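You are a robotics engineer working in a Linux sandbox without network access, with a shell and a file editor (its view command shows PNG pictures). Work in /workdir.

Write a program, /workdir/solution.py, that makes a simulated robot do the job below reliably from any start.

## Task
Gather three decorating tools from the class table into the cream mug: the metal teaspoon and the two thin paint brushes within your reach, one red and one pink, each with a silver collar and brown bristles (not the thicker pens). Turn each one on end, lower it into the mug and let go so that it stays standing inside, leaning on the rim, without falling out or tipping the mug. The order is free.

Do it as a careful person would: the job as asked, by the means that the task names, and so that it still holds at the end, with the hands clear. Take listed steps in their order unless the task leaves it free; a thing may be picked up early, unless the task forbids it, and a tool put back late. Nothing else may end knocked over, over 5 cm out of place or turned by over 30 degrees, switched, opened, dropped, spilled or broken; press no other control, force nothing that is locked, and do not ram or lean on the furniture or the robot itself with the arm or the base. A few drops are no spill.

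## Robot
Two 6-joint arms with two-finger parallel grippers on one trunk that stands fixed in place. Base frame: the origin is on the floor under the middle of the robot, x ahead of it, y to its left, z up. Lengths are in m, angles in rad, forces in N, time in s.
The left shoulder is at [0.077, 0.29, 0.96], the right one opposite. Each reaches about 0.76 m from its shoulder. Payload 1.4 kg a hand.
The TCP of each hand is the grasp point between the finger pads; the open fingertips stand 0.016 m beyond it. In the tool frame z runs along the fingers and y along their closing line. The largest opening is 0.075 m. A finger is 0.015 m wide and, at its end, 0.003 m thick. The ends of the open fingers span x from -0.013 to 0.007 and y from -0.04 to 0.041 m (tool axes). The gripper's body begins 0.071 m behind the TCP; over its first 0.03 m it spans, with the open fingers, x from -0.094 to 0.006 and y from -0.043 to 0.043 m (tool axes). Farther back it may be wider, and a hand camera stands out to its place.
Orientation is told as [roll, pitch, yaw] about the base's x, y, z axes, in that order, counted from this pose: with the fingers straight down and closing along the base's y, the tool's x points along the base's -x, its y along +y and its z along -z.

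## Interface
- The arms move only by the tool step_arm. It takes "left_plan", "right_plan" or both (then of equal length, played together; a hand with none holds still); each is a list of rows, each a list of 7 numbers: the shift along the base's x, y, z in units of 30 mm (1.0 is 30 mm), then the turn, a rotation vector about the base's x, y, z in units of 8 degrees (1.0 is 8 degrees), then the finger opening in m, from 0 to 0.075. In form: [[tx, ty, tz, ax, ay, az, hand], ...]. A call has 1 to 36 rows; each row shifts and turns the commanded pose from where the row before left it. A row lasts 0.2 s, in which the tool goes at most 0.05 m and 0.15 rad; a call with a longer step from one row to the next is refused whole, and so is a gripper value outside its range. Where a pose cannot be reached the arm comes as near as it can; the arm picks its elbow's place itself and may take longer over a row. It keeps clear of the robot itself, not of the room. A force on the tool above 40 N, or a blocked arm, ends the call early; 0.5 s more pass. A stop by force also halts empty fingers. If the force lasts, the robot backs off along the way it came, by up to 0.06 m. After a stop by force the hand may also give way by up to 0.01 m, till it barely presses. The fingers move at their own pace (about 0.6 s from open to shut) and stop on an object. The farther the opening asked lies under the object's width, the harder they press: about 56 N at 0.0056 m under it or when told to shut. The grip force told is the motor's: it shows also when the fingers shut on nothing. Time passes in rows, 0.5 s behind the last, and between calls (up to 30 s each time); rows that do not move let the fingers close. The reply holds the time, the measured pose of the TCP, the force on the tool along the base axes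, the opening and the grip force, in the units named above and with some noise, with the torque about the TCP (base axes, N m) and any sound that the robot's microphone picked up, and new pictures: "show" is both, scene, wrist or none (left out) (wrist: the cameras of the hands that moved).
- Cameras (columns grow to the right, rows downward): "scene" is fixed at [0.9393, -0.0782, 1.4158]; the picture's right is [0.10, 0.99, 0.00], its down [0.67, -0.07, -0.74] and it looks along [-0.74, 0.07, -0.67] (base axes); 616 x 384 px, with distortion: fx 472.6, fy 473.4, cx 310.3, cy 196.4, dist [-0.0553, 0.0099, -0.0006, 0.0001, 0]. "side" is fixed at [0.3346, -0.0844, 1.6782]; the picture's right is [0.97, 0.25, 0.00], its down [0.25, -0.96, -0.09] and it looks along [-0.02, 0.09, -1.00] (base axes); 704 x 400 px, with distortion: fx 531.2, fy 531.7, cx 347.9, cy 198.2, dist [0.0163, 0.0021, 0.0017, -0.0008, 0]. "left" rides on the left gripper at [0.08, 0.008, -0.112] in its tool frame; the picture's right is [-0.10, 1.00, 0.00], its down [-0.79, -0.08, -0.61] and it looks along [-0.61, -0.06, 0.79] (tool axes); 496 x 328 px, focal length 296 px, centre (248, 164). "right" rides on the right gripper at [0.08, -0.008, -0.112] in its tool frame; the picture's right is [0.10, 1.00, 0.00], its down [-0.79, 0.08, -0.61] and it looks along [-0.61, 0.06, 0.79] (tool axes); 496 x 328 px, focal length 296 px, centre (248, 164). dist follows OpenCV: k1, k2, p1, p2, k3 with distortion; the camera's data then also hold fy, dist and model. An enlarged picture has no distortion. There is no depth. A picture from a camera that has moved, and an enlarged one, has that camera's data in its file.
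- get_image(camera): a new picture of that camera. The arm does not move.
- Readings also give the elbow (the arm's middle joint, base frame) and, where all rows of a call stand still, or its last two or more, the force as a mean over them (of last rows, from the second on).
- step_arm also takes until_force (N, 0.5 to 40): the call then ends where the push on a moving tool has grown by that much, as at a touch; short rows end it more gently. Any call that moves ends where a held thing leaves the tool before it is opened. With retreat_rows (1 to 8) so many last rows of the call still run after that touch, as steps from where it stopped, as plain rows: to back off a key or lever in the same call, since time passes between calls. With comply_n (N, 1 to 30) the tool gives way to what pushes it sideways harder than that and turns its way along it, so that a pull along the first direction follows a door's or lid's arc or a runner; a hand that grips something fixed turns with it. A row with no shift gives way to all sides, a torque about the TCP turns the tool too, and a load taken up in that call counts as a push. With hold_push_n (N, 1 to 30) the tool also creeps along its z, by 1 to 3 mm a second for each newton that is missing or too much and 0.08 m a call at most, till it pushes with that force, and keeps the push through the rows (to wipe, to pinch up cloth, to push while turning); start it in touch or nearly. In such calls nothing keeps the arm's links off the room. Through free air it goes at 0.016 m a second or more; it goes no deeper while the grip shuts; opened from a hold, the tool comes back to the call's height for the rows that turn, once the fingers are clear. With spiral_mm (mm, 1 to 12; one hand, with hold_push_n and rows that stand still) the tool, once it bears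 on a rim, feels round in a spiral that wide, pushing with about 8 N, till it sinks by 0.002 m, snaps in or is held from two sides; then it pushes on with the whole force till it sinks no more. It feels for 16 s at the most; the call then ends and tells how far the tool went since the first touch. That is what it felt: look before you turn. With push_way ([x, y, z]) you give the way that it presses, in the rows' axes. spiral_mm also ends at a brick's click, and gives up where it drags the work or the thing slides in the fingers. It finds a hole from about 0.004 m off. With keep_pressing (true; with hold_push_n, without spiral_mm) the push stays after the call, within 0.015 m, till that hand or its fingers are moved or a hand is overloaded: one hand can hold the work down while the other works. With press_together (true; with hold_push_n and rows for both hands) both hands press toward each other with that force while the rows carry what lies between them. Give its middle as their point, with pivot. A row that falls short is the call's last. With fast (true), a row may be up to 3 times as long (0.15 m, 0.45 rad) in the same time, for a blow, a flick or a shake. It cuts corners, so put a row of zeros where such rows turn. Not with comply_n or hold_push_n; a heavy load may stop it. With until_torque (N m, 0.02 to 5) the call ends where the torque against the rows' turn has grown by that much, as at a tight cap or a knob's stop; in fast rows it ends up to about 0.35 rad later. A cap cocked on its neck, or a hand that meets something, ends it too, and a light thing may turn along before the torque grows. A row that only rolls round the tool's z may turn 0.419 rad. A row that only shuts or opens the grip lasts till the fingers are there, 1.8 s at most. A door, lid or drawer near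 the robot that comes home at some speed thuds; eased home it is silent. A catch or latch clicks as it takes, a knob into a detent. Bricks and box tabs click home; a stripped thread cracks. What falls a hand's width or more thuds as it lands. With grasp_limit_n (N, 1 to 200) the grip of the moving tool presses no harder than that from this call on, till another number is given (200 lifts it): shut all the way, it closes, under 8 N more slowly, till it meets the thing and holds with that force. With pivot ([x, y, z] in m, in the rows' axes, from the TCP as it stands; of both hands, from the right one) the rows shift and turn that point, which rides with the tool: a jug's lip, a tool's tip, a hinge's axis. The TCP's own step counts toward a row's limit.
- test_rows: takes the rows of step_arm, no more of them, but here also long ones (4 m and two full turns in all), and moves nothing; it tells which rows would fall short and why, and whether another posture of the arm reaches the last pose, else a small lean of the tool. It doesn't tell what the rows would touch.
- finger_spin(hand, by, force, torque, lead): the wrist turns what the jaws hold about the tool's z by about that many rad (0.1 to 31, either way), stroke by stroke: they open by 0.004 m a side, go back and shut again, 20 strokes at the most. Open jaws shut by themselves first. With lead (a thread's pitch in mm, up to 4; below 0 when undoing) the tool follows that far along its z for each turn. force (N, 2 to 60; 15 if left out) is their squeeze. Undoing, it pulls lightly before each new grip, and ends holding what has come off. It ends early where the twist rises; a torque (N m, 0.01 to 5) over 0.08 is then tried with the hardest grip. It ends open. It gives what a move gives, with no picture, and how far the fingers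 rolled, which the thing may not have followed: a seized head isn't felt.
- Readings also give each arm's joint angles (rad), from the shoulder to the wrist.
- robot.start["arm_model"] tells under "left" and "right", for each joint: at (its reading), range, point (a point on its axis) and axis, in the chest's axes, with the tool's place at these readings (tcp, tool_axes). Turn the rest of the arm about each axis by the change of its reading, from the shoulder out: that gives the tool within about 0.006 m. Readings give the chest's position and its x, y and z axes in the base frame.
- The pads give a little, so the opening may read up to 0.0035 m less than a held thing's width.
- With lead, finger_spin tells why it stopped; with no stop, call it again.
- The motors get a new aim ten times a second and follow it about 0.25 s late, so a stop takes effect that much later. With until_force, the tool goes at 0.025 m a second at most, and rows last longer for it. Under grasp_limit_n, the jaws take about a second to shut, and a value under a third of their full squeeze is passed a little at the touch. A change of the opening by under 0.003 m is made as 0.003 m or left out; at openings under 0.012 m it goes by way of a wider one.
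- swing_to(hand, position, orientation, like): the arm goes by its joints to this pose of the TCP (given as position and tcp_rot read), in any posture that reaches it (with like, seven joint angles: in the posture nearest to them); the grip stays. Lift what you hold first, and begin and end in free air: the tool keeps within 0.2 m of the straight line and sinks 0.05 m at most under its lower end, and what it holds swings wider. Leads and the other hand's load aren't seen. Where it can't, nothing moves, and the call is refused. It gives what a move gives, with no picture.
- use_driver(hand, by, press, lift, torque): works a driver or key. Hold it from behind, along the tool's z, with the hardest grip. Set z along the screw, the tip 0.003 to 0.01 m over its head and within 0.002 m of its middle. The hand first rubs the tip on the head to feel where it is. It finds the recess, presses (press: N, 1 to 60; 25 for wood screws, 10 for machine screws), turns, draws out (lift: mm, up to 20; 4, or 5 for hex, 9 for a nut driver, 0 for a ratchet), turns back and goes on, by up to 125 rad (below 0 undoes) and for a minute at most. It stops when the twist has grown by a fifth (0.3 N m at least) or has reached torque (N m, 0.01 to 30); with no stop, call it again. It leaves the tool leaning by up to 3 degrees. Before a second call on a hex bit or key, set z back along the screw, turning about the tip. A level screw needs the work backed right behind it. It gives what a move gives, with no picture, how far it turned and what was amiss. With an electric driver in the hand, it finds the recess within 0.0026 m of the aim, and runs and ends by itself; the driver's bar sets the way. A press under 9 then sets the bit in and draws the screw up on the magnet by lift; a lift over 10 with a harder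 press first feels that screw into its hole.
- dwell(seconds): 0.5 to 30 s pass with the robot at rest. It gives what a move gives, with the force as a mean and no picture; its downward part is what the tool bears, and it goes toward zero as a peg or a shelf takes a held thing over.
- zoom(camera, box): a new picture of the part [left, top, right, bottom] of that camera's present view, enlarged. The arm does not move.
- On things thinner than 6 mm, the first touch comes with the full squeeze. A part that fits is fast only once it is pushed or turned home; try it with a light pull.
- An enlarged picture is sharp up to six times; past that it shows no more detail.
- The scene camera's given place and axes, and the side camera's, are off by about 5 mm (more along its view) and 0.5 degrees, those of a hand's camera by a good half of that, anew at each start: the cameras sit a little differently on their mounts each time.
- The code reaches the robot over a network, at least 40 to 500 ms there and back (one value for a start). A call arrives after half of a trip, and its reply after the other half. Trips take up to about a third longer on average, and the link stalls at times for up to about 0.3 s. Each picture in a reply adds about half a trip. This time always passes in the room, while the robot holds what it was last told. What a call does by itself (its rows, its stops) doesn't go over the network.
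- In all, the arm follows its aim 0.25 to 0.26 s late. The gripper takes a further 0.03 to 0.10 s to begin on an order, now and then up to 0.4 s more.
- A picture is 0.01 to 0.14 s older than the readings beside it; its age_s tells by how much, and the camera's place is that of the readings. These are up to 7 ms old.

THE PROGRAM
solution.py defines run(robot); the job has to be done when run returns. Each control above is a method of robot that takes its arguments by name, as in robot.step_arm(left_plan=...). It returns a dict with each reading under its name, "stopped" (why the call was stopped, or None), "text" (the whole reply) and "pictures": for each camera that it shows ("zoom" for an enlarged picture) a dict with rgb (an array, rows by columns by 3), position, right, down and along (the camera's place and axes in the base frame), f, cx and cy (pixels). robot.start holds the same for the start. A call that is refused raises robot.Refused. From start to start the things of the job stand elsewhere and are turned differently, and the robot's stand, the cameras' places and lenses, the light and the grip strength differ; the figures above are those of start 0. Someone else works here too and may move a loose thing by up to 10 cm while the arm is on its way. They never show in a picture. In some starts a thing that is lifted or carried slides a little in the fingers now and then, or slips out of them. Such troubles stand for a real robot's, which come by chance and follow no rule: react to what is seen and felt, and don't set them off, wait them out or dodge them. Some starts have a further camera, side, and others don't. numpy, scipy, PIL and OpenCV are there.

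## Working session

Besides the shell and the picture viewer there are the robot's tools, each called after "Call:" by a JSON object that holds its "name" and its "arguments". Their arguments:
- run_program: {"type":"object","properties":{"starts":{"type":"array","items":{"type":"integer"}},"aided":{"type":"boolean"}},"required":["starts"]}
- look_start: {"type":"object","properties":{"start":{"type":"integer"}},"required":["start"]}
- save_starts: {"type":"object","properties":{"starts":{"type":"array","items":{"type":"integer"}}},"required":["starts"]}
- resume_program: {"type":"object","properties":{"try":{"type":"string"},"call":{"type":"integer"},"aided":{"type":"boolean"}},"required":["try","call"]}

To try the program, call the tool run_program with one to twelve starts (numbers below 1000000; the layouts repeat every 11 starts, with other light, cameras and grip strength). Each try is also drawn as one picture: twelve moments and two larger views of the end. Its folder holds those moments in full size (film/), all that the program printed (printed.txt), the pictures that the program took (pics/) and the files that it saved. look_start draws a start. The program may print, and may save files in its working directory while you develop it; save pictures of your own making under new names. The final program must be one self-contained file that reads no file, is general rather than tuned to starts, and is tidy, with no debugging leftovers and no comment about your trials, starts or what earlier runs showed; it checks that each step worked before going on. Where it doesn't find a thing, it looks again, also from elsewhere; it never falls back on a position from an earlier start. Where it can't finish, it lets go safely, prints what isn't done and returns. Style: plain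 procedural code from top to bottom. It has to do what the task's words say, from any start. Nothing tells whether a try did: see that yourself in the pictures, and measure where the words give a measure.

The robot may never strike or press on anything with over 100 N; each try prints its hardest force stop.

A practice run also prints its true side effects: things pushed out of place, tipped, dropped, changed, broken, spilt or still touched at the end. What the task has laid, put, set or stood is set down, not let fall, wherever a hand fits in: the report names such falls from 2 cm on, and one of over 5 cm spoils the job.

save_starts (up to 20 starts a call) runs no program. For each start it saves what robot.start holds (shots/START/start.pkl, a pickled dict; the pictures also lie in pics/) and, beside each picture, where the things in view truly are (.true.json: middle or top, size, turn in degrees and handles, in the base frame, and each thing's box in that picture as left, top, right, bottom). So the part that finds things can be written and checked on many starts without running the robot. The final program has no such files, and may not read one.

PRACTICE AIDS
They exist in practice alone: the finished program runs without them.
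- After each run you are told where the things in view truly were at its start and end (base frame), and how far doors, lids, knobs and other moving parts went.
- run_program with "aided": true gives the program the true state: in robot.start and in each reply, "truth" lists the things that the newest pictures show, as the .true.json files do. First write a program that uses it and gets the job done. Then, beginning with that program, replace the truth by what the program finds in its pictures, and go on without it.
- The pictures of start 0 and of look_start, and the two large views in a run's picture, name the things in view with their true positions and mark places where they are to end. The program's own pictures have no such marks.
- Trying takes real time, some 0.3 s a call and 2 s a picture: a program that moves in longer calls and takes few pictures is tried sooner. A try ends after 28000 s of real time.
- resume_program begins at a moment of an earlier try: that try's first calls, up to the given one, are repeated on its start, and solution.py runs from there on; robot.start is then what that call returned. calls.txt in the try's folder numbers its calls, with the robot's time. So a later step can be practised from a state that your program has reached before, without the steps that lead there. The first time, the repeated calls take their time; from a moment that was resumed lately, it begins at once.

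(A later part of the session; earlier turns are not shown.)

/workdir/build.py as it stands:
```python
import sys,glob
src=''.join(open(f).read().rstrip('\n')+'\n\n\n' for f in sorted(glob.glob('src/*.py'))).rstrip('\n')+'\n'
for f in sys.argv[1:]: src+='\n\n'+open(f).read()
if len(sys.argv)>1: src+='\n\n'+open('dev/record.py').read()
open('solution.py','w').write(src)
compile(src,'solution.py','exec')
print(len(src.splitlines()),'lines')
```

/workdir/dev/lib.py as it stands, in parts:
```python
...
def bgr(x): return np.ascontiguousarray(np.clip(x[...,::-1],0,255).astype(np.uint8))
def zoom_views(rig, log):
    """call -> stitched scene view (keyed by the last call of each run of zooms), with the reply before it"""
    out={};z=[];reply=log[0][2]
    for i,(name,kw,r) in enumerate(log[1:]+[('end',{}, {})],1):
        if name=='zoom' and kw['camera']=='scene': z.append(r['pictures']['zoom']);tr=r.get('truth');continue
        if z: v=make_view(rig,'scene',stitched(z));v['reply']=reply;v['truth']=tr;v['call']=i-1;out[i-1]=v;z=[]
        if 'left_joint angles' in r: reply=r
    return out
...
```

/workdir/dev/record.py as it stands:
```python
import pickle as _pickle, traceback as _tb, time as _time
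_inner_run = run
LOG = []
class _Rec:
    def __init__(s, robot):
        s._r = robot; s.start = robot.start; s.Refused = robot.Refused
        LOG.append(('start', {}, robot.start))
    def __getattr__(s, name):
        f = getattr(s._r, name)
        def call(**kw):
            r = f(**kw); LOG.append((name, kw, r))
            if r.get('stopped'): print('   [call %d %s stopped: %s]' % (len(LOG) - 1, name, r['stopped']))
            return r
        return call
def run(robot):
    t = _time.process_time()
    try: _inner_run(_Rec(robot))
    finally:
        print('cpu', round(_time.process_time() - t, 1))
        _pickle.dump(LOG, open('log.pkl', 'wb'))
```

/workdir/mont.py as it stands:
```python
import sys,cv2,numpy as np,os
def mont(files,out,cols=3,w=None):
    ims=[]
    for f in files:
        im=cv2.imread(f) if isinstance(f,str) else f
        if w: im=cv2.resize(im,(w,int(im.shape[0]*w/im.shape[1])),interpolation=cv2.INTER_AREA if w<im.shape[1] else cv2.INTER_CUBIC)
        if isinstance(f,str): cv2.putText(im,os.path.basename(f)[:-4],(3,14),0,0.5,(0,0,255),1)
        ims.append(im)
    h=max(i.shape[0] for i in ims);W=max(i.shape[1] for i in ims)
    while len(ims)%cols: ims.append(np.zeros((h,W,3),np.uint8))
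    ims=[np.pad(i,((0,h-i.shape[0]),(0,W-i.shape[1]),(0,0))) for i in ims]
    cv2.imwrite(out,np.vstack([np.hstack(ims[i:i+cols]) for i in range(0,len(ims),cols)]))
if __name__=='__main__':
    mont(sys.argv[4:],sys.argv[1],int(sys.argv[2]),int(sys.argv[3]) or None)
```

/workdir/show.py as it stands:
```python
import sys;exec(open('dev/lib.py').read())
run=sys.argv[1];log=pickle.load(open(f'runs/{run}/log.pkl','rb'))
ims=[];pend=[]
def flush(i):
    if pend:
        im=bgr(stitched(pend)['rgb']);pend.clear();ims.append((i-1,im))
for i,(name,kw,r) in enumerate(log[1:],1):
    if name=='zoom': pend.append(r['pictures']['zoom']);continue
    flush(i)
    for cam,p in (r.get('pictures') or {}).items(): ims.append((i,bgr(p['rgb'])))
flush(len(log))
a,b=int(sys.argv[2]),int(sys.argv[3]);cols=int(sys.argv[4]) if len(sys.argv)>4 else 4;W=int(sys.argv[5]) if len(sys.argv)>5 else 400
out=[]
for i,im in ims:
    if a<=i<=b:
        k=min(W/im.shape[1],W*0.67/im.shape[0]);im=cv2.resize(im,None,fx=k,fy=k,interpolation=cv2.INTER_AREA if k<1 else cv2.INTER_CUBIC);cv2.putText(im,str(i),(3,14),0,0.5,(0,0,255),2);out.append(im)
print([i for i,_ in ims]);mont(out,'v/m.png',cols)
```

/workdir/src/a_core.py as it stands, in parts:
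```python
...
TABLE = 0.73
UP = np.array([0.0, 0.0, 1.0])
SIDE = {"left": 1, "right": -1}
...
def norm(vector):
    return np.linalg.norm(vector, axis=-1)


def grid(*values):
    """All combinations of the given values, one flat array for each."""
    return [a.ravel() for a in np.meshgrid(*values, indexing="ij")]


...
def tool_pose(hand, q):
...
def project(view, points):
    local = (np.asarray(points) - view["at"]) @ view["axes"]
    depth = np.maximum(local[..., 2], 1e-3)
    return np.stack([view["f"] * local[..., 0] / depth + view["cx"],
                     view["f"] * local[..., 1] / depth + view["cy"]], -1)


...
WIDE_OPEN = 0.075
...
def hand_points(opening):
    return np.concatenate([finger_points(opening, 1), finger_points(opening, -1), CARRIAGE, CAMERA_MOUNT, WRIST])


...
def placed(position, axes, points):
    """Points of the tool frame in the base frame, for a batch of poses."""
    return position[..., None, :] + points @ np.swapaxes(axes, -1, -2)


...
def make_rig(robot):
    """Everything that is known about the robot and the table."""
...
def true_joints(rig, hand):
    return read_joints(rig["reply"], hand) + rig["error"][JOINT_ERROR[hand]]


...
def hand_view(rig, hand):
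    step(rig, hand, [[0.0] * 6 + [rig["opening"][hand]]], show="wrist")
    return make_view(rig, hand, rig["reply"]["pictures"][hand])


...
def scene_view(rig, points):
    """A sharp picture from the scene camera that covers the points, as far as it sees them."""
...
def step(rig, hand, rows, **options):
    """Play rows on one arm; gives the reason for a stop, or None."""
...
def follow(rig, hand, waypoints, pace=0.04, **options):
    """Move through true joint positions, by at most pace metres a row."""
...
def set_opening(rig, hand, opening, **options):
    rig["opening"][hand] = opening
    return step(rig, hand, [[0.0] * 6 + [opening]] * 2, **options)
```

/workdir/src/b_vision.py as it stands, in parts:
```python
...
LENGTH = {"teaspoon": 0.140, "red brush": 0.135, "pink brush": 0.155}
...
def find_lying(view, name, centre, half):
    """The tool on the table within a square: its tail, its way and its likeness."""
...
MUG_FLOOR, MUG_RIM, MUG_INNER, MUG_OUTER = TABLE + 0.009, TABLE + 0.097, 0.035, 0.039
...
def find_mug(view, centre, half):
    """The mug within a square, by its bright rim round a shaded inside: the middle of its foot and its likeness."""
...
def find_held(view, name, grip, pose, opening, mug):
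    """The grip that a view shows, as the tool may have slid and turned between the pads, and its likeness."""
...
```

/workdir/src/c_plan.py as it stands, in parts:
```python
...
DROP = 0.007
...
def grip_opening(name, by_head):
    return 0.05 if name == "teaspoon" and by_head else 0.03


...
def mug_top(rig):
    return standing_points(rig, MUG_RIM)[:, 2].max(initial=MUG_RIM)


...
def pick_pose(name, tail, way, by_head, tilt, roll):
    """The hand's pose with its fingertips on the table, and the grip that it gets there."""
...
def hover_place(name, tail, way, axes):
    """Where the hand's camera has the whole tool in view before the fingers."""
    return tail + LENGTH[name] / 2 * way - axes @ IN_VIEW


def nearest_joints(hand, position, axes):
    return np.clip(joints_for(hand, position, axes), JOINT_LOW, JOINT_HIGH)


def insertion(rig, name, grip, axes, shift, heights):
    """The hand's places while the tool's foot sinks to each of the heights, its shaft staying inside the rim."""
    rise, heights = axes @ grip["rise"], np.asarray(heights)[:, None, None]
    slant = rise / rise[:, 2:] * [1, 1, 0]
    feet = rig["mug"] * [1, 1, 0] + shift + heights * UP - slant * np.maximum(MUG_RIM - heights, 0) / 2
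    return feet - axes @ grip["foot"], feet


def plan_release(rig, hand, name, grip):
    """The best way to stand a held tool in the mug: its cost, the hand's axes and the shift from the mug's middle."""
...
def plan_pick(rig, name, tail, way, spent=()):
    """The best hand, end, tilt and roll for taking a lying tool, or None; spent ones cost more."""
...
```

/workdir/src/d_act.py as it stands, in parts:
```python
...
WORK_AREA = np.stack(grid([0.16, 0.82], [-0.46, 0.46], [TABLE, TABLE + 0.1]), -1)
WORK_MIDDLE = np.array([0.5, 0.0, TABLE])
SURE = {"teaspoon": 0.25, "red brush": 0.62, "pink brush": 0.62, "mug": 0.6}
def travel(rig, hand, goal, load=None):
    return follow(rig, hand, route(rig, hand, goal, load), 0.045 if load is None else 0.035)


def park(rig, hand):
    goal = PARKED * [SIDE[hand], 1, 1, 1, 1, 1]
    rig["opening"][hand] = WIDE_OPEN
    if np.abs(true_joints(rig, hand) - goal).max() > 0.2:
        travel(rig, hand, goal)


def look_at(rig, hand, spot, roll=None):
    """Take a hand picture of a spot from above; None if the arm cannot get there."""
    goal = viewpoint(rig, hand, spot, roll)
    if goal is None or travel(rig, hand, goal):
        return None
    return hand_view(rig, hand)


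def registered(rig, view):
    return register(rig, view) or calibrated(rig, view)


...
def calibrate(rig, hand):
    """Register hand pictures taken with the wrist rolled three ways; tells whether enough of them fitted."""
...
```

View /workdir/v/m.png

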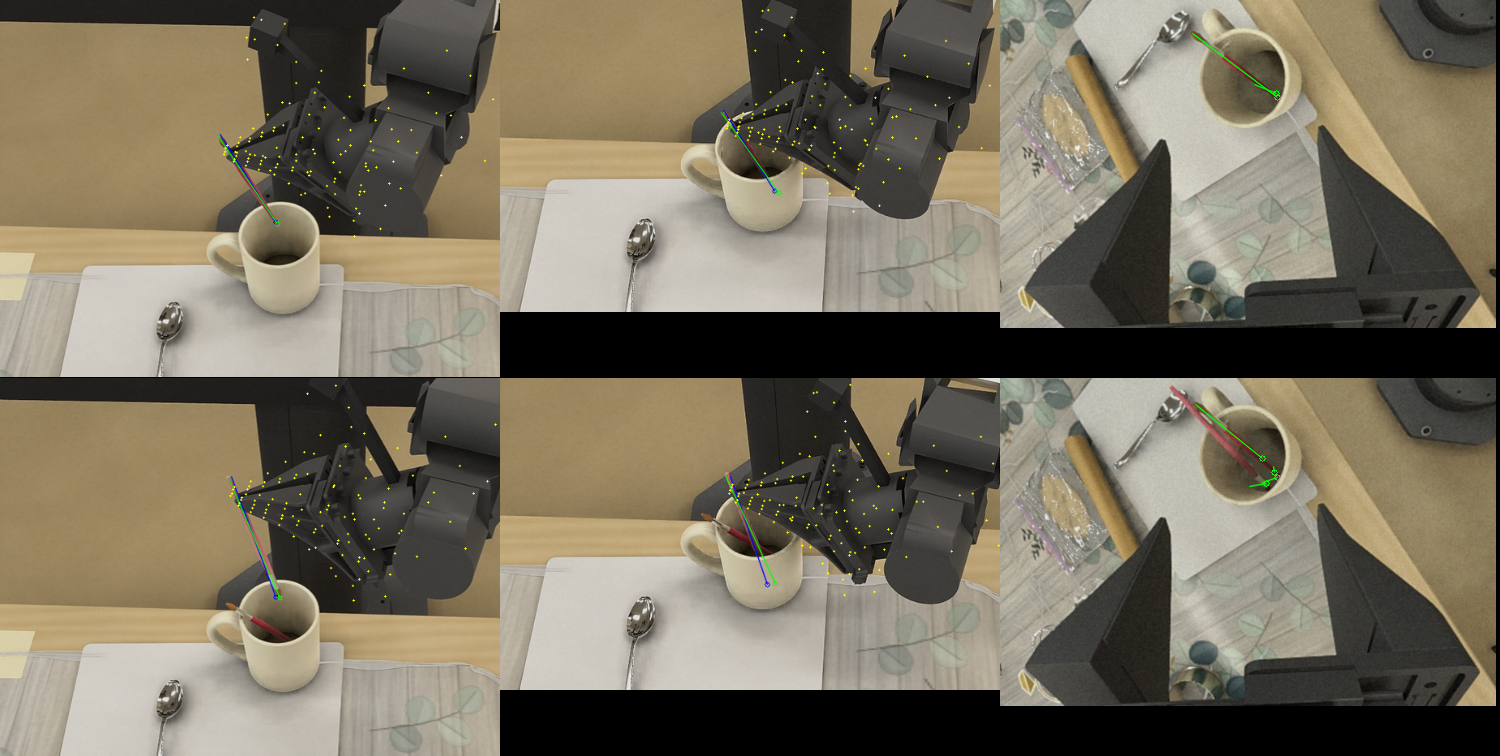

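```bash
cd /workdir && cat > dev/exp2.py <<'EOF'
def P(*a): print(*[np.round(x, 3) if isinstance(x, (np.ndarray, float, np.floating)) else x for x in a])
def state(rig, hand, tag):
    r = rig["reply"]; p, R = tool_pose(hand, true_joints(rig, hand))
    tip = placed(p, R, hand_points(r[hand + "_opening"]))[:, 2].min()
    return '%s tip %.0f F %s open %.1f|' % (tag, (tip - TABLE) * 1000, np.round(r[hand + "_ft_force"]).astype(int), r[hand + "_opening"] * 1000)
EV = []
def mark(rig, tag, **kw):
    EV.append(dict(tag=tag, call=len(LOG) - 1, error=rig["error"].copy(), mug=rig["mug"].copy(), standing=dict(rig["standing"]), **kw))
def holding(rig, hand):
    return rig["reply"][hand + "_opening"] > 0.0008
def run(robot):
    np.set_printoptions(precision=3, suppress=True, linewidth=200)
    rig = make_rig(robot)
    for hand in SIDE: park(rig, hand)
    rig["survey"] = scene_view(rig, WORK_AREA)
    rig["mug"], sc = find_mug(rig["survey"], WORK_MIDDLE, 0.45)
    P('cal', [calibrate(rig, hand) for hand in SIDE])
    tries = []
    for _ in range(6):
        view = scene_view(rig, WORK_AREA)
        rig["mug"], sc = find_mug(view, WORK_MIDDLE, 0.45)
        mark(rig, 'scene')
        waiting = [n for n in LENGTH if n not in rig["standing"]]
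        if not waiting: break
        name = min(waiting, key=lambda n: tries.count(n) // 2); tries.append(name)
        tail, way, s2 = find_lying(view, name, WORK_MIDDLE, 0.45)
        if s2 < SURE[name]: P(name, 'not found', s2); continue
        plan = plan_pick(rig, name, tail, way)
        if plan is None: P(name, 'no plan'); continue
        hand, by_head, tilt, roll = plan
        position, axes, grip = pick_pose(name, tail, way, *plan[1:])
        travel(rig, hand, nearest_joints(hand, hover_place(name, tail, way, axes), axes))
        view = registered(rig, hand_view(rig, hand))
        mark(rig, 'hover', name=name, hand=hand, tail=tail, way=way)
        t2, w2, s3 = find_lying(view, name, tail + LENGTH[name] / 2 * way, 0.07)
        P(name, hand, 'head' if by_head else 'tail', np.degrees([tilt, roll]), 'scores', sc, s2, s3)
        if s3 > 0.5 * SURE[name] and w2 @ way > 0.98 and norm(t2 - tail) < 0.02: tail, way = t2, w2
        position, axes, grip = pick_pose(name, tail, way, *plan[1:])
        rig["opening"][hand] = grip_opening(name, by_head)
        at = lambda h: nearest_joints(hand, position + h * UP, axes)
        follow(rig, hand, [at(0.04), at(0.022)], 0.025)
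        follow(rig, hand, [at(0.018)], 0.01)
        view = hand_view(rig, hand)
        mark(rig, 'near', name=name, hand=hand, tail=tail, way=way)
        follow(rig, hand, [at(0.004)], 0.005)
        step(rig, hand, [[0] * 6 + [rig["opening"][hand]]] * 5, hold_push_n=3, push_way=[0, 0, -1])
        set_opening(rig, hand, 0.0); text = state(rig, hand, 'shut')
        hand_view(rig, hand); mark(rig, 'shut', name=name, hand=hand, grip=grip)
        follow(rig, hand, [at(0.04), at(0.09)], 0.02); text += state(rig, hand, 'lifted')
        if holding(rig, hand):
            cost, axes, shift = plan_release(rig, hand, name, grip)
            hs = np.linspace(mug_top(rig) + 0.02, MUG_FLOOR + DROP, 6)
            places, feet = insertion(rig, name, grip, axes[None], shift, hs)
            load = grip["foot"] + np.linspace(0, LENGTH[name], 5)[:, None] * grip["rise"]
            q = nearest_joints(hand, places[0, 0], axes)
            travel(rig, hand, q, load); follow(rig, hand, [q]); text += state(rig, hand, 'entry')
        if holding(rig, hand):
            hand_view(rig, hand); mark(rig, 'entry_wrist', name=name, hand=hand, grip=grip)
            view = scene_view(rig, rig["mug"] + np.stack(grid([-0.1, 0.1], [-0.1, 0.1], [0, 0.3]), -1))
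            mark(rig, 'entry', name=name, hand=hand, grip=grip)
            seen, s4 = find_held(view, name, grip, tool_pose(hand, true_joints(rig, hand)), rig["reply"][hand + "_opening"], rig["mug"])
            P('   ', text, 'cost', cost, 'held', s4, np.round((seen["foot"] - grip["foot"]) * 1000))
            if s4 > 0.6 * SURE[name]: grip = seen
            hs = [mug_top(rig) + 0.02, MUG_RIM + 0.005, MUG_RIM - 0.025, MUG_RIM - 0.05, MUG_FLOOR + DROP]
            places, feet = insertion(rig, name, grip, axes[None], shift, hs)
            qs = [nearest_joints(hand, p[0], axes) for p in places]
            follow(rig, hand, qs[:3], 0.015)
            hand_view(rig, hand); mark(rig, 'mid_wrist', name=name, hand=hand, grip=grip)
            scene_view(rig, rig["mug"] + np.stack(grid([-0.06, 0.06], [-0.06, 0.06], [0, 0.2]), -1)); mark(rig, 'mid', name=name, hand=hand, grip=grip)
            follow(rig, hand, qs[3:], 0.015); follow(rig, hand, qs[-1:]); text = state(rig, hand, 'in')
            hand_view(rig, hand); mark(rig, 'in_wrist', name=name, hand=hand, grip=grip)
            set_opening(rig, hand, grip_opening(name, by_head))
            p = places[-1, 0] - 0.03 * axes[:, 2]
            follow(rig, hand, [nearest_joints(hand, p + h * UP, axes) for h in (0.015, 0.08)], 0.02)
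            rise = axes @ grip["rise"]; d = rise * [1, 1, 0]; d /= norm(d); foot = rig["mug"] - 0.03 * d + 0.01 * UP; top = rig['mug'] + 0.097 * UP + 0.032 * d
            rig['standing'][name] = (foot, (top - foot) / norm(top - foot))
            rig["opening"][hand] = WIDE_OPEN
            look_at(rig, hand, rig["mug"] + 0.06 * UP); mark(rig, 'above', name=name, hand=hand, grip=grip)
        P('   ', text)
        park(rig, hand)
    _pickle.dump((rig['error'], rig['doubt'], EV), open('cal.pkl', 'wb'))
EOF
python3 build.py dev/exp2.py
```

```text
967 lines
```

Call:
{"name": "run_program", "arguments": {"starts": [0,1,2,4], "aided": true}}

```text
start 0: the program ran to its end; ended at 197 s after 124 calls; force stops 0; side effects: none; picture: runs/008_start0/film.png
truly, at the start (base frame, m): paint brush middle [0.29, 0.136, 0.733], turned 59.0 degrees; desk mug top [0.428, -0.025, 0.739], turned 20.0 degrees; paint brush middle [0.397, 0.128, 0.733], turned 47.0 degrees; teaspoon middle [0.532, -0.138, 0.739], turned 7.0 degrees; mug middle [0.445, -0.019, 0.779], turned 20.0 degrees; dusting pouch middle [0.335, 0.353, 0.78], turned 125.0 degrees; fluted pastry cutter middle [0.391, 0.312, 0.748], turned 45.0 degrees; large round pastry cutter middle [0.469, 0.266, 0.745], turned 45.0 degrees; cornflour pot middle [0.335, 0.353, 0.749], turned 45.0 degrees; work mat middle [0.537, -0.066, 0.731], turned 45.0 degrees; white paper sheet middle [0.142, 0.323, 0.73], its own corners [[0.17, 0.166, 0.73], [0.3, 0.304, 0.73], [0.115, 0.48, 0.73], [-0.015, 0.342, 0.73]], 100% lying open; dusting pouch middle [0.617, 0.152, 0.774], turned 85.0 degrees; glass ramekin middle [0.557, 0.303, 0.749], turned 45.0 degrees; buttercream tub lid middle [0.467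, 0.424, 0.772], turned 145.0 degrees; plain cupcake middle [0.257, 0.462, 0.763], turned -68.0 degrees; cornflour pot middle [0.617, 0.152, 0.749], turned 45.0 degrees
truly, at the end (base frame, m): paint brush middle [0.453, -0.01, 0.814], turned 33.0 degrees; desk mug top [0.427, -0.019, 0.739], turned 21.0 degrees; paint brush middle [0.434, -0.01, 0.795], turned -80.0 degrees; teaspoon middle [0.424, 0.003, 0.804], turned -76.0 degrees; cupcake box lid middle [0.266, 0.518, 0.793], turned to -0.0 degrees (shut 0.0, open 125.0); plain cupcake middle [0.259, 0.574, 0.763], turned -145.0 degrees; plain cupcake middle [0.202, 0.519, 0.763], turned 138.0 degrees; cupcake box middle [0.258, 0.518, 0.765], turned 44.0 degrees; plain cupcake middle [0.314, 0.517, 0.763], turned 9.0 degrees; plain cupcake middle [0.257, 0.462, 0.763], turned -68.0 degrees; large mint fondant bag middle [0.011, 0.677, 0.74], turned 135.0 degrees; dusting pouch middle [0.335, 0.353, 0.78], turned 125.0 degrees; wooden rolling pin middle [0.001, 0.473, 0.743], turned 49.0 degrees; gel pen middle [0.463, 0.605, 0.735], turned 37.0 degrees
truly, parts that move: cupcake box lid turns from 0 (shut) to 125 (open) degrees: -0 at the start, -0 to -0 on the way, -0 at the end
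cal [True, True]
teaspoon right tail [24.  7.] scores 0.825 0.643 0.529
    shut tip 2 F [-2  0  5] open 7.2|lifted tip 69 F [-1 -1 -2] open 7.2|entry tip 183 F [4 0 2] open 7.2| cost 0.297 held 0.033 [-13.  -2. -77.]
    in tip 78 F [-3  0  1] open 7.2|
red brush right tail [24.  0.] scores 0.849 0.943 0.822
    shut tip 2 F [-4 -3  5] open 3.0|lifted tip 66 F [-2 -2 -2] open 3.0|entry tip 210 F [-7  0 -1] open 3.0| cost 1.466 held 0.705 [ 9.  2. -5.]
    in tip 71 F [-1  0  0] open 3.0|
pink brush left head [24.  0.] scores 0.774 0.931 0.947
    shut tip 0 F [0 1 7] open 4.0|lifted tip 80 F [ 1  0 -2] open 4.0|entry tip 221 F [ 0 -2  2] open 4.0| cost 1.563 held 0.572 [-3. -0.  6.]
    in tip 94 F [ 0 -2  1] open 4.0|
cpu 17.8

start 1: the program ran to its end; ended at 221 s after 125 calls; force stops 0; side effects: teaspoon on the floor; picture: runs/008_start1/film.png
truly, at the start (base frame, m): paint brush middle [0.306, 0.213, 0.733], turned 7.0 degrees; desk mug top [0.346, -0.035, 0.738], turned 122.0 degrees; paint brush middle [0.409, 0.127, 0.733], turned -107.0 degrees; teaspoon middle [0.517, -0.127, 0.739], turned 119.0 degrees; mug middle [0.335, -0.018, 0.778], turned 122.0 degrees; dusting pouch middle [0.335, 0.353, 0.78], turned 125.0 degrees; fluted pastry cutter middle [0.391, 0.312, 0.748], turned 45.0 degrees; cornflour pot middle [0.335, 0.353, 0.749], turned 45.0 degrees; large round pastry cutter middle [0.469, 0.266, 0.745], turned 45.0 degrees; white paper sheet middle [0.142, 0.323, 0.73], its own corners [[0.17, 0.166, 0.73], [0.3, 0.304, 0.73], [0.115, 0.48, 0.73], [-0.015, 0.342, 0.73]], 100% lying open; plain cupcake middle [0.257, 0.462, 0.763], turned -68.0 degrees; work mat middle [0.537, -0.066, 0.731], turned 45.0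 degrees; buttercream tub lid middle [0.467, 0.424, 0.772], turned 145.0 degrees; glass ramekin middle [0.557, 0.303, 0.749], turned 45.0 degrees; dusting pouch middle [0.617, 0.152, 0.774], turned 85.0 degrees; buttercream tub middle [0.467, 0.424, 0.751], turned 145.0 degrees
truly, at the end (base frame, m): paint brush middle [0.336, -0.041, 0.801], turned -84.0 degrees; desk mug top [0.334, -0.028, 0.737], turned 108.0 degrees; paint brush middle [0.33, -0.036, 0.792], turned 94.0 degrees; teaspoon middle [0.615, -0.388, 0.007], turned 76.0 degrees; cupcake box lid middle [0.266, 0.518, 0.793], turned to -0.0 degrees (shut 0.0, open 125.0); plain cupcake middle [0.259, 0.574, 0.763], turned -145.0 degrees; plain cupcake middle [0.202, 0.519, 0.763], turned 138.0 degrees; cupcake box middle [0.258, 0.518, 0.765], turned 44.0 degrees; plain cupcake middle [0.314, 0.517, 0.763], turned 9.0 degrees; plain cupcake middle [0.257, 0.462, 0.763], turned -68.0 degrees; large mint fondant bag middle [0.011, 0.677, 0.74], turned 135.0 degrees; wooden rolling pin middle [0.001, 0.473, 0.743], turned 49.0 degrees; dusting pouch middle [0.335, 0.353, 0.78], turned 125.0 degrees; bottle photo prop middle [0.306, 0.82, 0.732], turned 41.0 degrees; dusting pouch middle [-0.018, 0.842, 0.776], turned 165.0 degrees; gel pen middle [0.463, 0.605, 0.735], turned 37.0 degrees
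truly, parts that move: cupcake box lid turns from 0 (shut) to 125 (open) degrees: -0 at the start, -0 to -0 on the way, -0 at the end
cal [True, True]
teaspoon left head [24.  0.] scores 0.835 0.568 0.624
   [call 41 step_arm stopped: stopped in row 21 (left hand): the held thing left the tool; the commanded pose is now the measured one]
    shut tip 9 F [ 1 -1 14] open 19.9|lifted tip 11 F [ 6 -4  7] open 19.9|entry tip 178 F [-1 -1 -2] open 0.0|
teaspoon not found 0.125
red brush left tail [24.  0.] scores 0.825 0.942 0.764
    shut tip 2 F [-4  1  6] open 3.1|lifted tip 74 F [ 0  1 -2] open 3.1|entry tip 188 F [2 1 1] open 3.1| cost 0.416 held 0.718 [11. -3. -2.]
    in tip 72 F [ 1 -1  0] open 3.1|
pink brush left head [-10.   0.] scores 0.729 0.922 0.691
    shut tip 3 F [-1  1  5] open 3.9|lifted tip 77 F [-3  1 -2] open 3.9|entry tip 201 F [1 0 2] open 3.9| cost 1.816 held 0.824 [4. 1. 2.]
    in tip 80 F [ 1 -2 -1] open 3.9|
teaspoon not found 0.151
teaspoon not found 0.153
cpu 23.9

start 2: the program ran to its end; ended at 195 s after 141 calls; force stops 0; side effects: none; picture: runs/008_start2/film.png
truly, at the start (base frame, m): paint brush middle [0.64, 0.14, 0.733], turned 89.0 degrees; paint brush middle [0.535, 0.17, 0.733], turned -156.0 degrees; teaspoon middle [0.346, -0.149, 0.739], turned -173.0 degrees; work mat middle [0.429, -0.113, 0.731], turned -45.0 degrees; mug middle [0.461, 0.009, 0.779], turned -45.0 degrees; wooden rolling pin middle [0.517, -0.204, 0.743], turned 35.0 degrees; yellow fondant bag middle [0.55, -0.294, 0.74], turned -43.0 degrees; dusting pouch middle [0.647, -0.192, 0.774], turned -5.0 degrees; cornflour pot middle [0.647, -0.192, 0.749], turned -45.0 degrees
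truly, at the end (base frame, m): paint brush middle [0.446, 0.019, 0.809], turned -58.0 degrees; desk mug top [0.449, 0.026, 0.739], turned -45.0 degrees; paint brush middle [0.444, 0.019, 0.795], turned -105.0 degrees; teaspoon middle [0.472, 0.028, 0.803], turned -173.0 degrees; plain cupcake box lid middle [0.376, -0.577, 0.862], turned to 143.2 degrees (shut 0.0, open 125.0); plain cupcake middle [0.349, -0.768, 0.763], turned 109.0 degrees; plain cupcake box middle [0.387, -0.727, 0.765], turned 2.0 degrees; plain cupcake middle [0.425, -0.687, 0.763], turned 32.0 degrees
truly, parts that move: plain cupcake box lid turns from 0 (shut) to 125 (open) degrees: 143.2 at the start, 143.2 to 143.2 on the way, 143.2 at the end; cupcake box lid turns from 0 (shut) to 125 (open) degrees: -0 at the start, -0 to -0 on the way, -0 at the end
cal [True, True]
teaspoon right tail [-10.   0.] scores 0.882 0.466 0.427
    shut tip 0 F [-3 -1  4] open 7.7|lifted tip 71 F [ 3  1 -2] open 7.7|entry tip 183 F [2 2 0] open 7.7| cost 0.462 held 0.178 [-4. -8. -6.]
    in tip 80 F [1 1 4] open 7.7|
red brush left head [24.  0.] scores 0.889 0.8 0.804
    shut tip -2 F [-4  0  6] open 4.0|lifted tip 68 F [ 1  1 -4] open 4.0|entry tip 211 F [1 0 2] open 4.0| cost 1.318 held 0.778 [ 2. -2.  2.]
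    in tip 78 F [ 0 -1  1] open 4.0|
pink brush left head [24. 14.] scores 0.858 0.937 0.795
    shut tip 0 F [-7  1  2] open 3.8|lifted tip 61 F [-3  1 -2] open 3.8|entry tip 217 F [ 9  0 -1] open 3.8| cost 1.361 held 0.726 [ 1. -4. -3.]
    in tip 83 F [-7 -2  2] open 3.7|
cpu 21.6

start 4: the program ran to its end; ended at 215 s after 141 calls; force stops 0; side effects: none; picture: runs/008_start4/film.png
truly, at the start (base frame, m): paint brush middle [0.298, 0.215, 0.733], turned 13.0 degrees; desk mug top [0.427, -0.043, 0.739], turned 70.0 degrees; paint brush middle [0.372, 0.072, 0.733], turned 51.0 degrees; teaspoon middle [0.523, -0.142, 0.739], turned -66.0 degrees; mug middle [0.433, -0.026, 0.779], turned 70.0 degrees; fluted pastry cutter middle [0.391, 0.312, 0.748], turned 45.0 degrees; large round pastry cutter middle [0.469, 0.266, 0.745], turned 45.0 degrees; dusting pouch middle [0.335, 0.353, 0.78], turned 125.0 degrees; cornflour pot middle [0.335, 0.353, 0.749], turned 45.0 degrees; work mat middle [0.537, -0.066, 0.731], turned 45.0 degrees; dusting pouch middle [0.617, 0.152, 0.774], turned 85.0 degrees; glass ramekin middle [0.557, 0.303, 0.749], turned 45.0 degrees; buttercream tub lid middle [0.467, 0.424, 0.772], turned 145.0 degrees; cornflour pot middle [0.617, 0.152, 0.749], turned 45.0 degrees; white paper sheet middle [0.142, 0.323, 0.73], its own corners [[0.17, 0.166, 0.73], [0.3, 0.304, 0.73], [0.115, 0.48, 0.73], [-0.015, 0.342, 0.73]], 100% lying open; buttercream tub middle [0.467, 0.424, 0.751], turned 145.0 degrees
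truly, at the end (base frame, m): paint brush middle [0.417, -0.053, 0.804], turned -102.0 degrees; desk mug top [0.429, -0.042, 0.739], turned 71.0 degrees; paint brush middle [0.436, -0.045, 0.794], turned -21.0 degrees; teaspoon middle [0.446, -0.057, 0.806], turned -33.0 degrees; cupcake box lid middle [0.266, 0.518, 0.793], turned to -0.0 degrees (shut 0.0, open 125.0); plain cupcake middle [0.259, 0.574, 0.763], turned -145.0 degrees; plain cupcake middle [0.202, 0.519, 0.763], turned 138.0 degrees; cupcake box middle [0.258, 0.518, 0.765], turned 44.0 degrees; plain cupcake middle [0.314, 0.517, 0.763], turned 9.0 degrees; plain cupcake middle [0.257, 0.462, 0.763], turned -68.0 degrees; large mint fondant bag middle [0.011, 0.677, 0.74], turned 135.0 degrees; wooden rolling pin middle [0.001, 0.473, 0.743], turned 49.0 degrees; dusting pouch middle [0.335, 0.353, 0.78], turned 125.0 degrees; gel pen middle [0.463, 0.605, 0.735], turned 37.0 degrees
truly, parts that move: cupcake box lid turns from 0 (shut) to 125 (open) degrees: -0 at the start, -0 to -0 on the way, -0 at the end
cal [True, True]
teaspoon right head [24. -7.] scores 0.863 0.294 0.33
    shut tip -4 F [-3 -1  4] open 27.2|lifted tip 66 F [-5 -2 -2] open 27.2|entry tip 186 F [ 0 -3  0] open 27.2| cost 0.415 held 0.066 [ -6.   1. -57.]
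    in tip 85 F [1 0 1] open 27.2|
red brush left head [24.  0.] scores 0.921 0.877 0.888
    shut tip 0 F [-3  1  5] open 0.0|lifted tip 74 F [ 0  0 -2] open 0.0|
red brush left head [-10.  -7.] scores 0.918 0.885 0.798
    shut tip -0 F [-7  1  4] open 3.7|lifted tip 67 F [ 0  1 -2] open 3.7|entry tip 203 F [ 4 -2  0] open 3.7| cost 1.617 held 0.567 [-2.  6.  5.]
    in tip 73 F [-1  1  2] open 3.7|
pink brush left head [-10.   0.] scores 0.766 0.894 0.676
    shut tip -1 F [-2  1  6] open 4.0|lifted tip 76 F [ 1  0 -3] open 4.0|entry tip 208 F [-4  2  1] open 4.0| cost 1.556 held 0.54 [13. -2. -2.]
    in tip 89 F [ 2 -1  2] open 4.0|
cpu 19.9
```

```bash
cd /workdir && python3 show.py 008_start1 28 50 3 500; python3 - <<'EOF'
exec(open('dev/lib.py').read())
rig,views,log=load('008_start1')
for i in range(28,44):
    n,kw,r=log[i]
    if n!='step_arm': continue
    rig['reply']=r;p,R=tool_pose('left',true_joints(rig,'left'))
    print(i,len(kw.get('left_plan',[])),np.sum(kw['left_plan'],0)[:3]*30,p,np.degrees(true_joints(rig,'left')).round(),r['left_ft_force'],r['left_opening'],r['stopped'])
print(log[38][2]['text'][:1500]);print(log[39][2]['text'][:1500])
EOF
```

```text
[8, 10, 12, 14, 17, 19, 21, 23, 30, 32, 35, 39, 55, 57, 60, 64, 68, 70, 72, 73, 76, 80, 87, 89, 92, 96, 100, 102, 104, 105, 108, 112, 125]
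31 22 [ 286.949 -685.774 -254.973] [ 0.475 -0.068  0.86 ] [-41.  58.  46.  52.  97. -16.] [-10.5, 8.4, -2.0] 0.075 None
32 1 [0. 0. 0.] [ 0.474 -0.07   0.861] [-41.  58.  46.  52.  97. -16.] [-3.3, 1.9, 0.6] 0.075 None
33 6 [ -14.83    -1.394 -145.943] [ 0.471 -0.08   0.757] [-42.  83.  19.  62.  96. -17.] [-2.0, 2.6, 12.3] 0.0498 None
34 5 [-10.064   7.097 -45.149] [ 0.472 -0.081  0.754] [-42.  86.  14.  64.  96. -16.] [-2.3, 1.8, 22.4] 0.0498 None
35 1 [0. 0. 0.] [ 0.472 -0.081  0.754] [-42.  86.  14.  64.  96. -16.] [-1.5, 1.6, 23.4] 0.0498 None
36 12 [-11.123   7.855 -56.032] [ 0.472 -0.081  0.754] [-42.  86.  14.  64.  96. -16.] [-2.8, 2.0, 23.1] 0.0498 None
37 5 [0. 0. 0.] [ 0.471 -0.08   0.756] [-42.  82.  22.  60.  96. -16.] [1.5, -1.5, 14.3] 0.0498 None
38 2 [0. 0. 0.] [ 0.475 -0.083  0.755] [-42.  82.  22.  59.  96. -16.] [0.9, -0.9, 14.0] 0.0199 None
39 1 [0. 0. 0.] [ 0.475 -0.083  0.755] [-42.  82.  22.  59.  96. -16.] [0.4, -0.6, 14.1] 0.0199 None
40 4 [-16.476  11.879  26.477] [ 0.467 -0.077  0.757] [-42.  77.  32.  55.  97. -17.] [6.0, -3.7, 7.3] 0.0199 None
41 25 [-137.683   29.855  209.659] [ 0.294 -0.034  0.906] [-32.  30. 109.  28. 144.  71.] [2.5, -1.3, 1.6] 0.0 stopped in row 21 (left hand): the held thing left the tool; the commanded pose is now the measured one
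42 5 [ 33.326 -12.232  57.658] [ 0.325 -0.045  0.955] [-31.  30.  98.  46. 144.  98.] [-0.7, -0.8, -1.9] 0.0 None
43 19 [-142.693  661.232  148.641] [0.187 0.612 1.105] [68. -3. 82. 66. 91. -0.] [1.1, 5.5, 3.1] 0.075 None
time: 83.7
left_position: [0.4765, -0.0841, 0.749]
left_tcp_rot: [-0.016, -0.324, -1.035]
left_ft_force: [0.9, -0.9, 14.0]
left_mean force: [0.61, -0.16, 14.34]
left_wrist_torque: [0.25, 0.0, 0.02]
left_opening: 0.0199
left_grasp_force: 56.9
left_joint angles: [0.735, 1.449, 0.0, 0.367, 1.021, 1.461, -0.286]
left_elbow: [0.2689, 0.1109, 0.992]
right_position: [0.1997, -0.6154, 1.1069]
right_tcp_rot: [0.047, -0.683, -1.264]
right_ft_force: [0.8, -1.2, 1.0]
right_mean force: [0.82, -1.47, 1.87]
right_wrist_torque: [0.02, 0.06, 0.05]
right_opening: 0.075
right_grasp_force: 0.0
right_joint angles: [-1.154, -0.096, 0.0, 1.508, 1.045, 1.593, 0.086]
right_elbow: [0.058, -0.295, 1.223]
left joints allow a turn about the tool's z of: [1.745, -2.443]
chest position: [-0.0003, 0.0, 0.9599]
chest axes: [[1.0, 0.0, 0.0003], [0.0, 1.0, -0.0001], [-0.0003, 0.0001, 1.0]]
time: 84.8
left_position: [0.4766, -0.0842, 0.749]
left_tcp_rot: [-0.016, -0.324, -1.035]
left_ft_force: [0.4, -0.6, 14.1]
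left_mean force: [1.27, -0.89, 14.65]
left_wrist_torque: [0.25, 0.01, 0.05]
left_opening: 0.0199
left_grasp_force: 56.9
left_joint angles: [0.735, 1.449, 0.0, 0.367, 1.021, 1.461, -0.286]
left_elbow: [0.2689, 0.1109, 0.992]
right_position: [0.1997, -0.6153, 1.1069]
right_tcp_rot: [0.047, -0.683, -1.264]
right_ft_force: [0.5, -1.6, 1.1]
right_mean force: [0.63, -1.69, 1.39]
right_wrist_torque: [0.07, 0.03, 0.03]
right_opening: 0.075
right_grasp_force: 0.0
right_joint angles: [-1.154, -0.096, 0.0, 1.508, 1.045, 1.593, 0.086]
right_elbow: [0.058, -0.295, 1.223]
left joints allow a turn about the tool's z of: [1.745, -2.443]
chest position: [-0.0003, 0.0, 0.9599]
chest axes: [[1.0, 0.0, 0.0003], [0.0, 1.0, -0.0001], [-0.0003, 0.0001, 1.0]]
```

View /workdir/v/m.png

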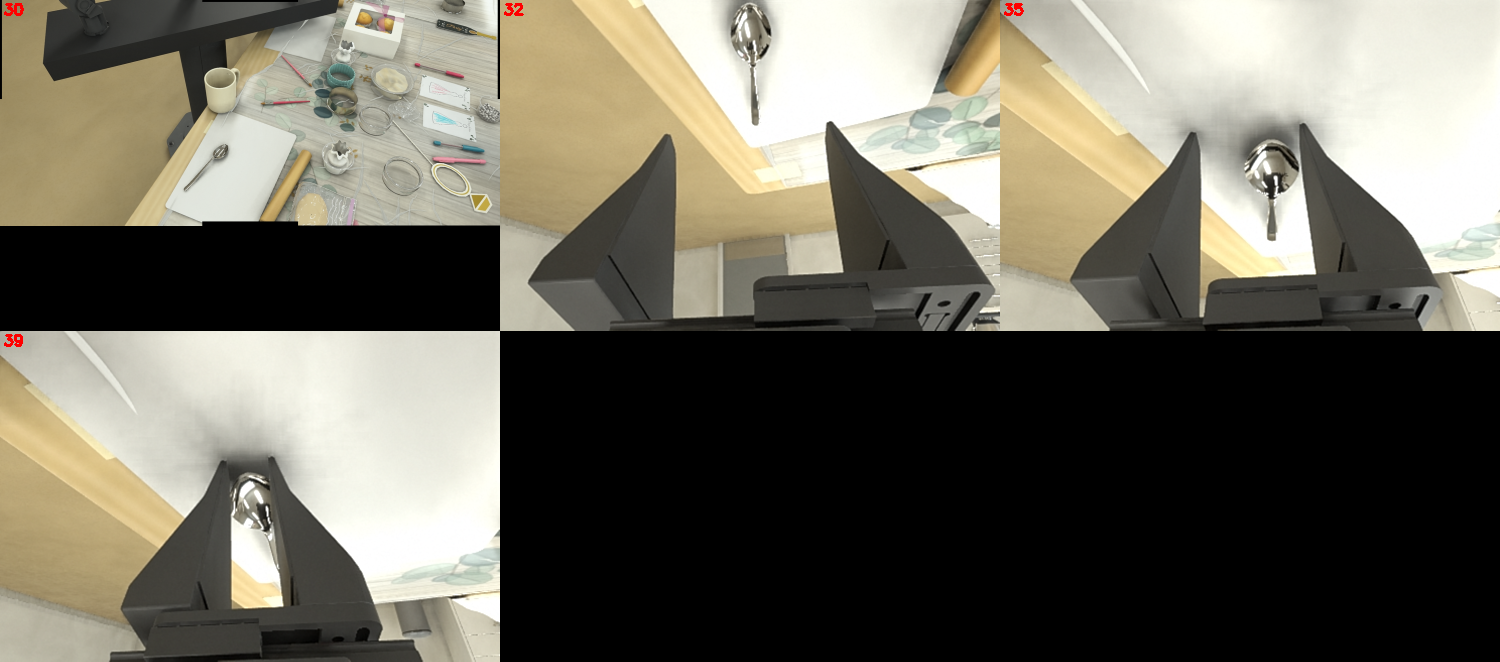

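```bash
cd /workdir && cat >> dev/lib.py <<'EOF'
def events(run): return pickle.load(open(f'/workdir/runs/{run}/cal.pkl','rb'))[2]
KEY={'teaspoon':0.14,'red brush':0.136,'pink brush':0.156,'mug':0.116}
def true_thing(reply,name):
    for t in reply.get('truth') or []:
        if t['name']=={'teaspoon':'teaspoon','mug':'mug'}.get(name,'paint brush') and abs(max(t['size'])-KEY[name])<0.0015 and (name!='mug' or abs(t['centre'][2]-0.779)<0.01): return t
EOF
python3 - <<'EOF'
exec(open('dev/lib.py').read())
for run in ['008_start0','008_start1','008_start2','008_start4']:
    log=pickle.load(open(f'runs/{run}/log.pkl','rb'));ev={e['call']:e for e in events(run)};last=None;prev=0
    for i,(n,kw,r) in enumerate(log):
        t=true_thing(r,'mug')
        if t:
            if last and (t['centre']!=last['centre'] or t['yaw']!=last['yaw']): print(run,prev,'->',i,t['centre'],t['yaw'],t['tilt'],ev.get(i,{}).get('tag'),ev.get(i,{}).get('name'))
            last=t;prev=i
log=pickle.load(open(f'runs/008_start0/log.pkl','rb'))
for e in events('008_start0'):
    if 'name' in e: print(e['call'],e['tag'],e['name'],true_thing(log[e['call']][2],e['name']))
EOF
```

```text
008_start0 35 -> 36 [0.444, -0.013, 0.779] 21.0 0 None None
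008_start1 37 -> 38 [0.335, -0.019, 0.778] 121.0 2 None None
008_start1 40 -> 41 [0.329, -0.011, 0.777] 108.0 0 None None
008_start2 43 -> 44 [0.461, 0.013, 0.779] -45.0 0 None None
008_start4 35 -> 36 [0.434, -0.025, 0.779] 71.0 0 None None
008_start4 96 -> 97 [0.435, -0.025, 0.779] 71.0 0 None None
30 hover teaspoon {'name': 'teaspoon', 'centre': [0.532, -0.138, 0.739], 'size': [0.14, 0.029, 0.014], 'yaw': 7.0, 'tilt': 0, 'foot_top_z': [0.732, 0.746], 'handles': [[0.513, -0.141, 0.738]]}
33 near teaspoon {'name': 'teaspoon', 'centre': [0.532, -0.138, 0.739], 'size': [0.14, 0.029, 0.014], 'yaw': 7.0, 'tilt': 0, 'foot_top_z': [0.732, 0.746], 'handles': [[0.513, -0.141, 0.738]]}
37 shut teaspoon {'name': 'teaspoon', 'centre': [0.534, -0.139, 0.739], 'size': [0.14, 0.029, 0.014], 'yaw': 10.0, 'tilt': 17, 'foot_top_z': [0.728, 0.75], 'handles': [[0.515, -0.142, 0.739]]}
41 entry_wrist teaspoon {'name': 'teaspoon', 'centre': [0.429, -0.011, 0.921], 'size': [0.14, 0.029, 0.014], 'yaw': -77.0, 'tilt': 84, 'foot_top_z': [0.851, 0.992], 'handles': [[0.428, -0.009, 0.941]]}
43 entry teaspoon {'name': 'teaspoon', 'centre': [0.429, -0.011, 0.921], 'size': [0.14, 0.029, 0.014], 'yaw': -77.0, 'tilt': 84, 'foot_top_z': [0.851, 0.992], 'handles': [[0.428, -0.009, 0.941]]}
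45 mid_wrist teaspoon {'name': 'teaspoon', 'centre': [0.427, -0.011, 0.875], 'size': [0.14, 0.029, 0.014], 'yaw': -82.0, 'tilt': 84, 'foot_top_z': [0.805, 0.946], 'handles': [[0.427, -0.009, 0.894]]}
46 mid teaspoon {'name': 'teaspoon', 'centre': [0.427, -0.011, 0.875], 'size': [0.14, 0.029, 0.014], 'yaw': -82.0, 'tilt': 84, 'foot_top_z': [0.805, 0.945], 'handles': [[0.427, -0.009, 0.894]]}
49 in_wrist teaspoon {'name': 'teaspoon', 'centre': [0.427, -0.016, 0.815], 'size': [0.14, 0.029, 0.014], 'yaw': -79.0, 'tilt': 84, 'foot_top_z': [0.745, 0.885], 'handles': [[0.427, -0.014, 0.834]]}
53 above teaspoon {'name': 'teaspoon', 'centre': [0.425, 0.003, 0.803], 'size': [0.14, 0.029, 0.014], 'yaw': -83.0, 'tilt': 68, 'foot_top_z': [0.735, 0.871], 'handles': [[0.424, 0.011, 0.821]]}
62 hover red brush {'name': 'paint brush', 'centre': [0.397, 0.128, 0.733], 'size': [0.136, 0.007, 0.007], 'yaw': 47.0, 'tilt': 0, 'foot_top_z': [0.73, 0.737]}
65 near red brush {'name': 'paint brush', 'centre': [0.397, 0.128, 0.733], 'size': [0.136, 0.007, 0.007], 'yaw': 47.0, 'tilt': 0, 'foot_top_z': [0.73, 0.737]}
69 shut red brush {'name': 'paint brush', 'centre': [0.395, 0.131, 0.733], 'size': [0.136, 0.007, 0.007], 'yaw': 47.0, 'tilt': 4, 'foot_top_z': [0.73, 0.737]}
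73 entry_wrist red brush {'name': 'paint brush', 'centre': [0.438, 0.001, 0.947], 'size': [0.136, 0.007, 0.007], 'yaw': -98.0, 'tilt': 78, 'foot_top_z': [0.879, 1.014]}
75 entry red brush {'name': 'paint brush', 'centre': [0.438, 0.001, 0.947], 'size': [0.136, 0.007, 0.007], 'yaw': -97.0, 'tilt': 78, 'foot_top_z': [0.879, 1.014]}
77 mid_wrist red brush {'name': 'paint brush', 'centre': [0.441, -0.005, 0.869], 'size': [0.136, 0.007, 0.007], 'yaw': -93.0, 'tilt': 79, 'foot_top_z': [0.802, 0.937]}
78 mid red brush {'name': 'paint brush', 'centre': [0.441, -0.005, 0.869], 'size': [0.136, 0.007, 0.007], 'yaw': -93.0, 'tilt': 79, 'foot_top_z': [0.802, 0.937]}
81 in_wrist red brush {'name': 'paint brush', 'centre': [0.438, -0.012, 0.807], 'size': [0.136, 0.007, 0.007], 'yaw': -93.0, 'tilt': 78, 'foot_top_z': [0.739, 0.874]}
85 above red brush {'name': 'paint brush', 'centre': [0.436, -0.01, 0.795], 'size': [0.136, 0.007, 0.007], 'yaw': -80.0, 'tilt': 56, 'foot_top_z': [0.737, 0.854]}
94 hover pink brush {'name': 'paint brush', 'centre': [0.29, 0.136, 0.733], 'size': [0.156, 0.007, 0.007], 'yaw': 59.0, 'tilt': 0, 'foot_top_z': [0.73, 0.737]}
97 near pink brush {'name': 'paint brush', 'centre': [0.29, 0.136, 0.733], 'size': [0.156, 0.007, 0.007], 'yaw': 59.0, 'tilt': 0, 'foot_top_z': [0.73, 0.737]}
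101 shut pink brush {'name': 'paint brush', 'centre': [0.291, 0.135, 0.733], 'size': [0.156, 0.007, 0.007], 'yaw': 59.0, 'tilt': 1, 'foot_top_z': [0.729, 0.738]}
105 entry_wrist pink brush {'name': 'paint brush', 'centre': [0.446, -0.016, 0.947], 'size': [0.156, 0.007, 0.007], 'yaw': 21.0, 'tilt': 85, 'foot_top_z': [0.869, 1.025]}
107 entry pink brush {'name': 'paint brush', 'centre': [0.446, -0.016, 0.947], 'size': [0.156, 0.007, 0.007], 'yaw': 21.0, 'tilt': 85, 'foot_top_z': [0.869, 1.025]}
109 mid_wrist pink brush {'name': 'paint brush', 'centre': [0.446, -0.015, 0.879], 'size': [0.156, 0.007, 0.007], 'yaw': 20.0, 'tilt': 85, 'foot_top_z': [0.801, 0.957]}
110 mid pink brush {'name': 'paint brush', 'centre': [0.446, -0.015, 0.879], 'size': [0.156, 0.007, 0.007], 'yaw': 20.0, 'tilt': 85, 'foot_top_z': [0.801, 0.957]}
113 in_wrist pink brush {'name': 'paint brush', 'centre': [0.442, -0.014, 0.82], 'size': [0.156, 0.007, 0.007], 'yaw': 18.0, 'tilt': 85, 'foot_top_z': [0.742, 0.898]}
117 above pink brush {'name': 'paint brush', 'centre': [0.453, -0.01, 0.814], 'size': [0.156, 0.007, 0.007], 'yaw': 33.0, 'tilt': 72, 'foot_top_z': [0.739, 0.889]}
```

```bash
cd /workdir && cat > t16.py <<'EOF'
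import sys;exec(open('dev/lib.py').read())
# usage: t16.py name tags runs...
name=sys.argv[1];tags=sys.argv[2].split(',');out=[]
for run in sys.argv[3:]:
    rig,views,log=load(run);Z=zoom_views(rig,log);V={v['call']:v for v in views if not v['zoom']}
    for e in events(run):
        if e['tag'] in tags and name in(e.get('name'),'all') or (e['tag']=='scene' and 'scene' in tags and len(e['standing'])==3):
            v=Z.get(e['call']) or V[e['call']];im=bgr(v['rgb'])
            if e['tag'] in('entry','mid','scene','above'):
                c=project(v,e['mug']+(0.16 if e['tag']=='entry' else 0.1)*UP);h=v['f']*(0.13 if e['tag']=='entry' else 0.09)/norm(e['mug']+0.1*UP-v['at'])
                im=cv2.warpAffine(im,np.array([[165/h,0,165-c[0]*165/h],[0,165/h,165-c[1]*165/h]]),(330,330),flags=cv2.INTER_CUBIC)
            else: im=im[:,83:413]
            im=np.ascontiguousarray(im);cv2.putText(im,run[4:]+' '+e['tag'],(3,14),0,0.5,(0,0,255),1);out.append(im)
mont(out,'v/m.png',int(os.environ.get('C',len(tags))))
EOF
python3 t16.py teaspoon shut,entry,mid_wrist,above,scene 008_start0 008_start2 008_start4
python3 - <<'EOF'
exec(open('dev/lib.py').read())
log=pickle.load(open(f'runs/008_start4/log.pkl','rb'))
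for e in events('008_start4'):
    if e.get('name')=='red brush' and e['tag'] in('hover','near','shut'): print(e['call'],e['tag'],true_thing(log[e['call']][2],e['name']))
EOF
```

```text
62 hover {'name': 'paint brush', 'centre': [0.372, 0.072, 0.733], 'size': [0.136, 0.007, 0.007], 'yaw': 51.0, 'tilt': 0, 'foot_top_z': [0.73, 0.737]}
65 near {'name': 'paint brush', 'centre': [0.456, 0.087, 0.733], 'size': [0.136, 0.007, 0.007], 'yaw': 38.0, 'tilt': 105, 'foot_top_z': [0.727, 0.739]}
69 shut {'name': 'paint brush', 'centre': [0.456, 0.087, 0.733], 'size': [0.136, 0.007, 0.007], 'yaw': 38.0, 'tilt': 105, 'foot_top_z': [0.727, 0.739]}
79 hover {'name': 'paint brush', 'centre': [0.456, 0.087, 0.733], 'size': [0.136, 0.007, 0.007], 'yaw': 38.0, 'tilt': 105, 'foot_top_z': [0.727, 0.739]}
82 near {'name': 'paint brush', 'centre': [0.456, 0.087, 0.733], 'size': [0.136, 0.007, 0.007], 'yaw': 38.0, 'tilt': 105, 'foot_top_z': [0.727, 0.739]}
86 shut {'name': 'paint brush', 'centre': [0.453, 0.091, 0.733], 'size': [0.136, 0.007, 0.007], 'yaw': 38.0, 'tilt': 106, 'foot_top_z': [0.728, 0.739]}
```

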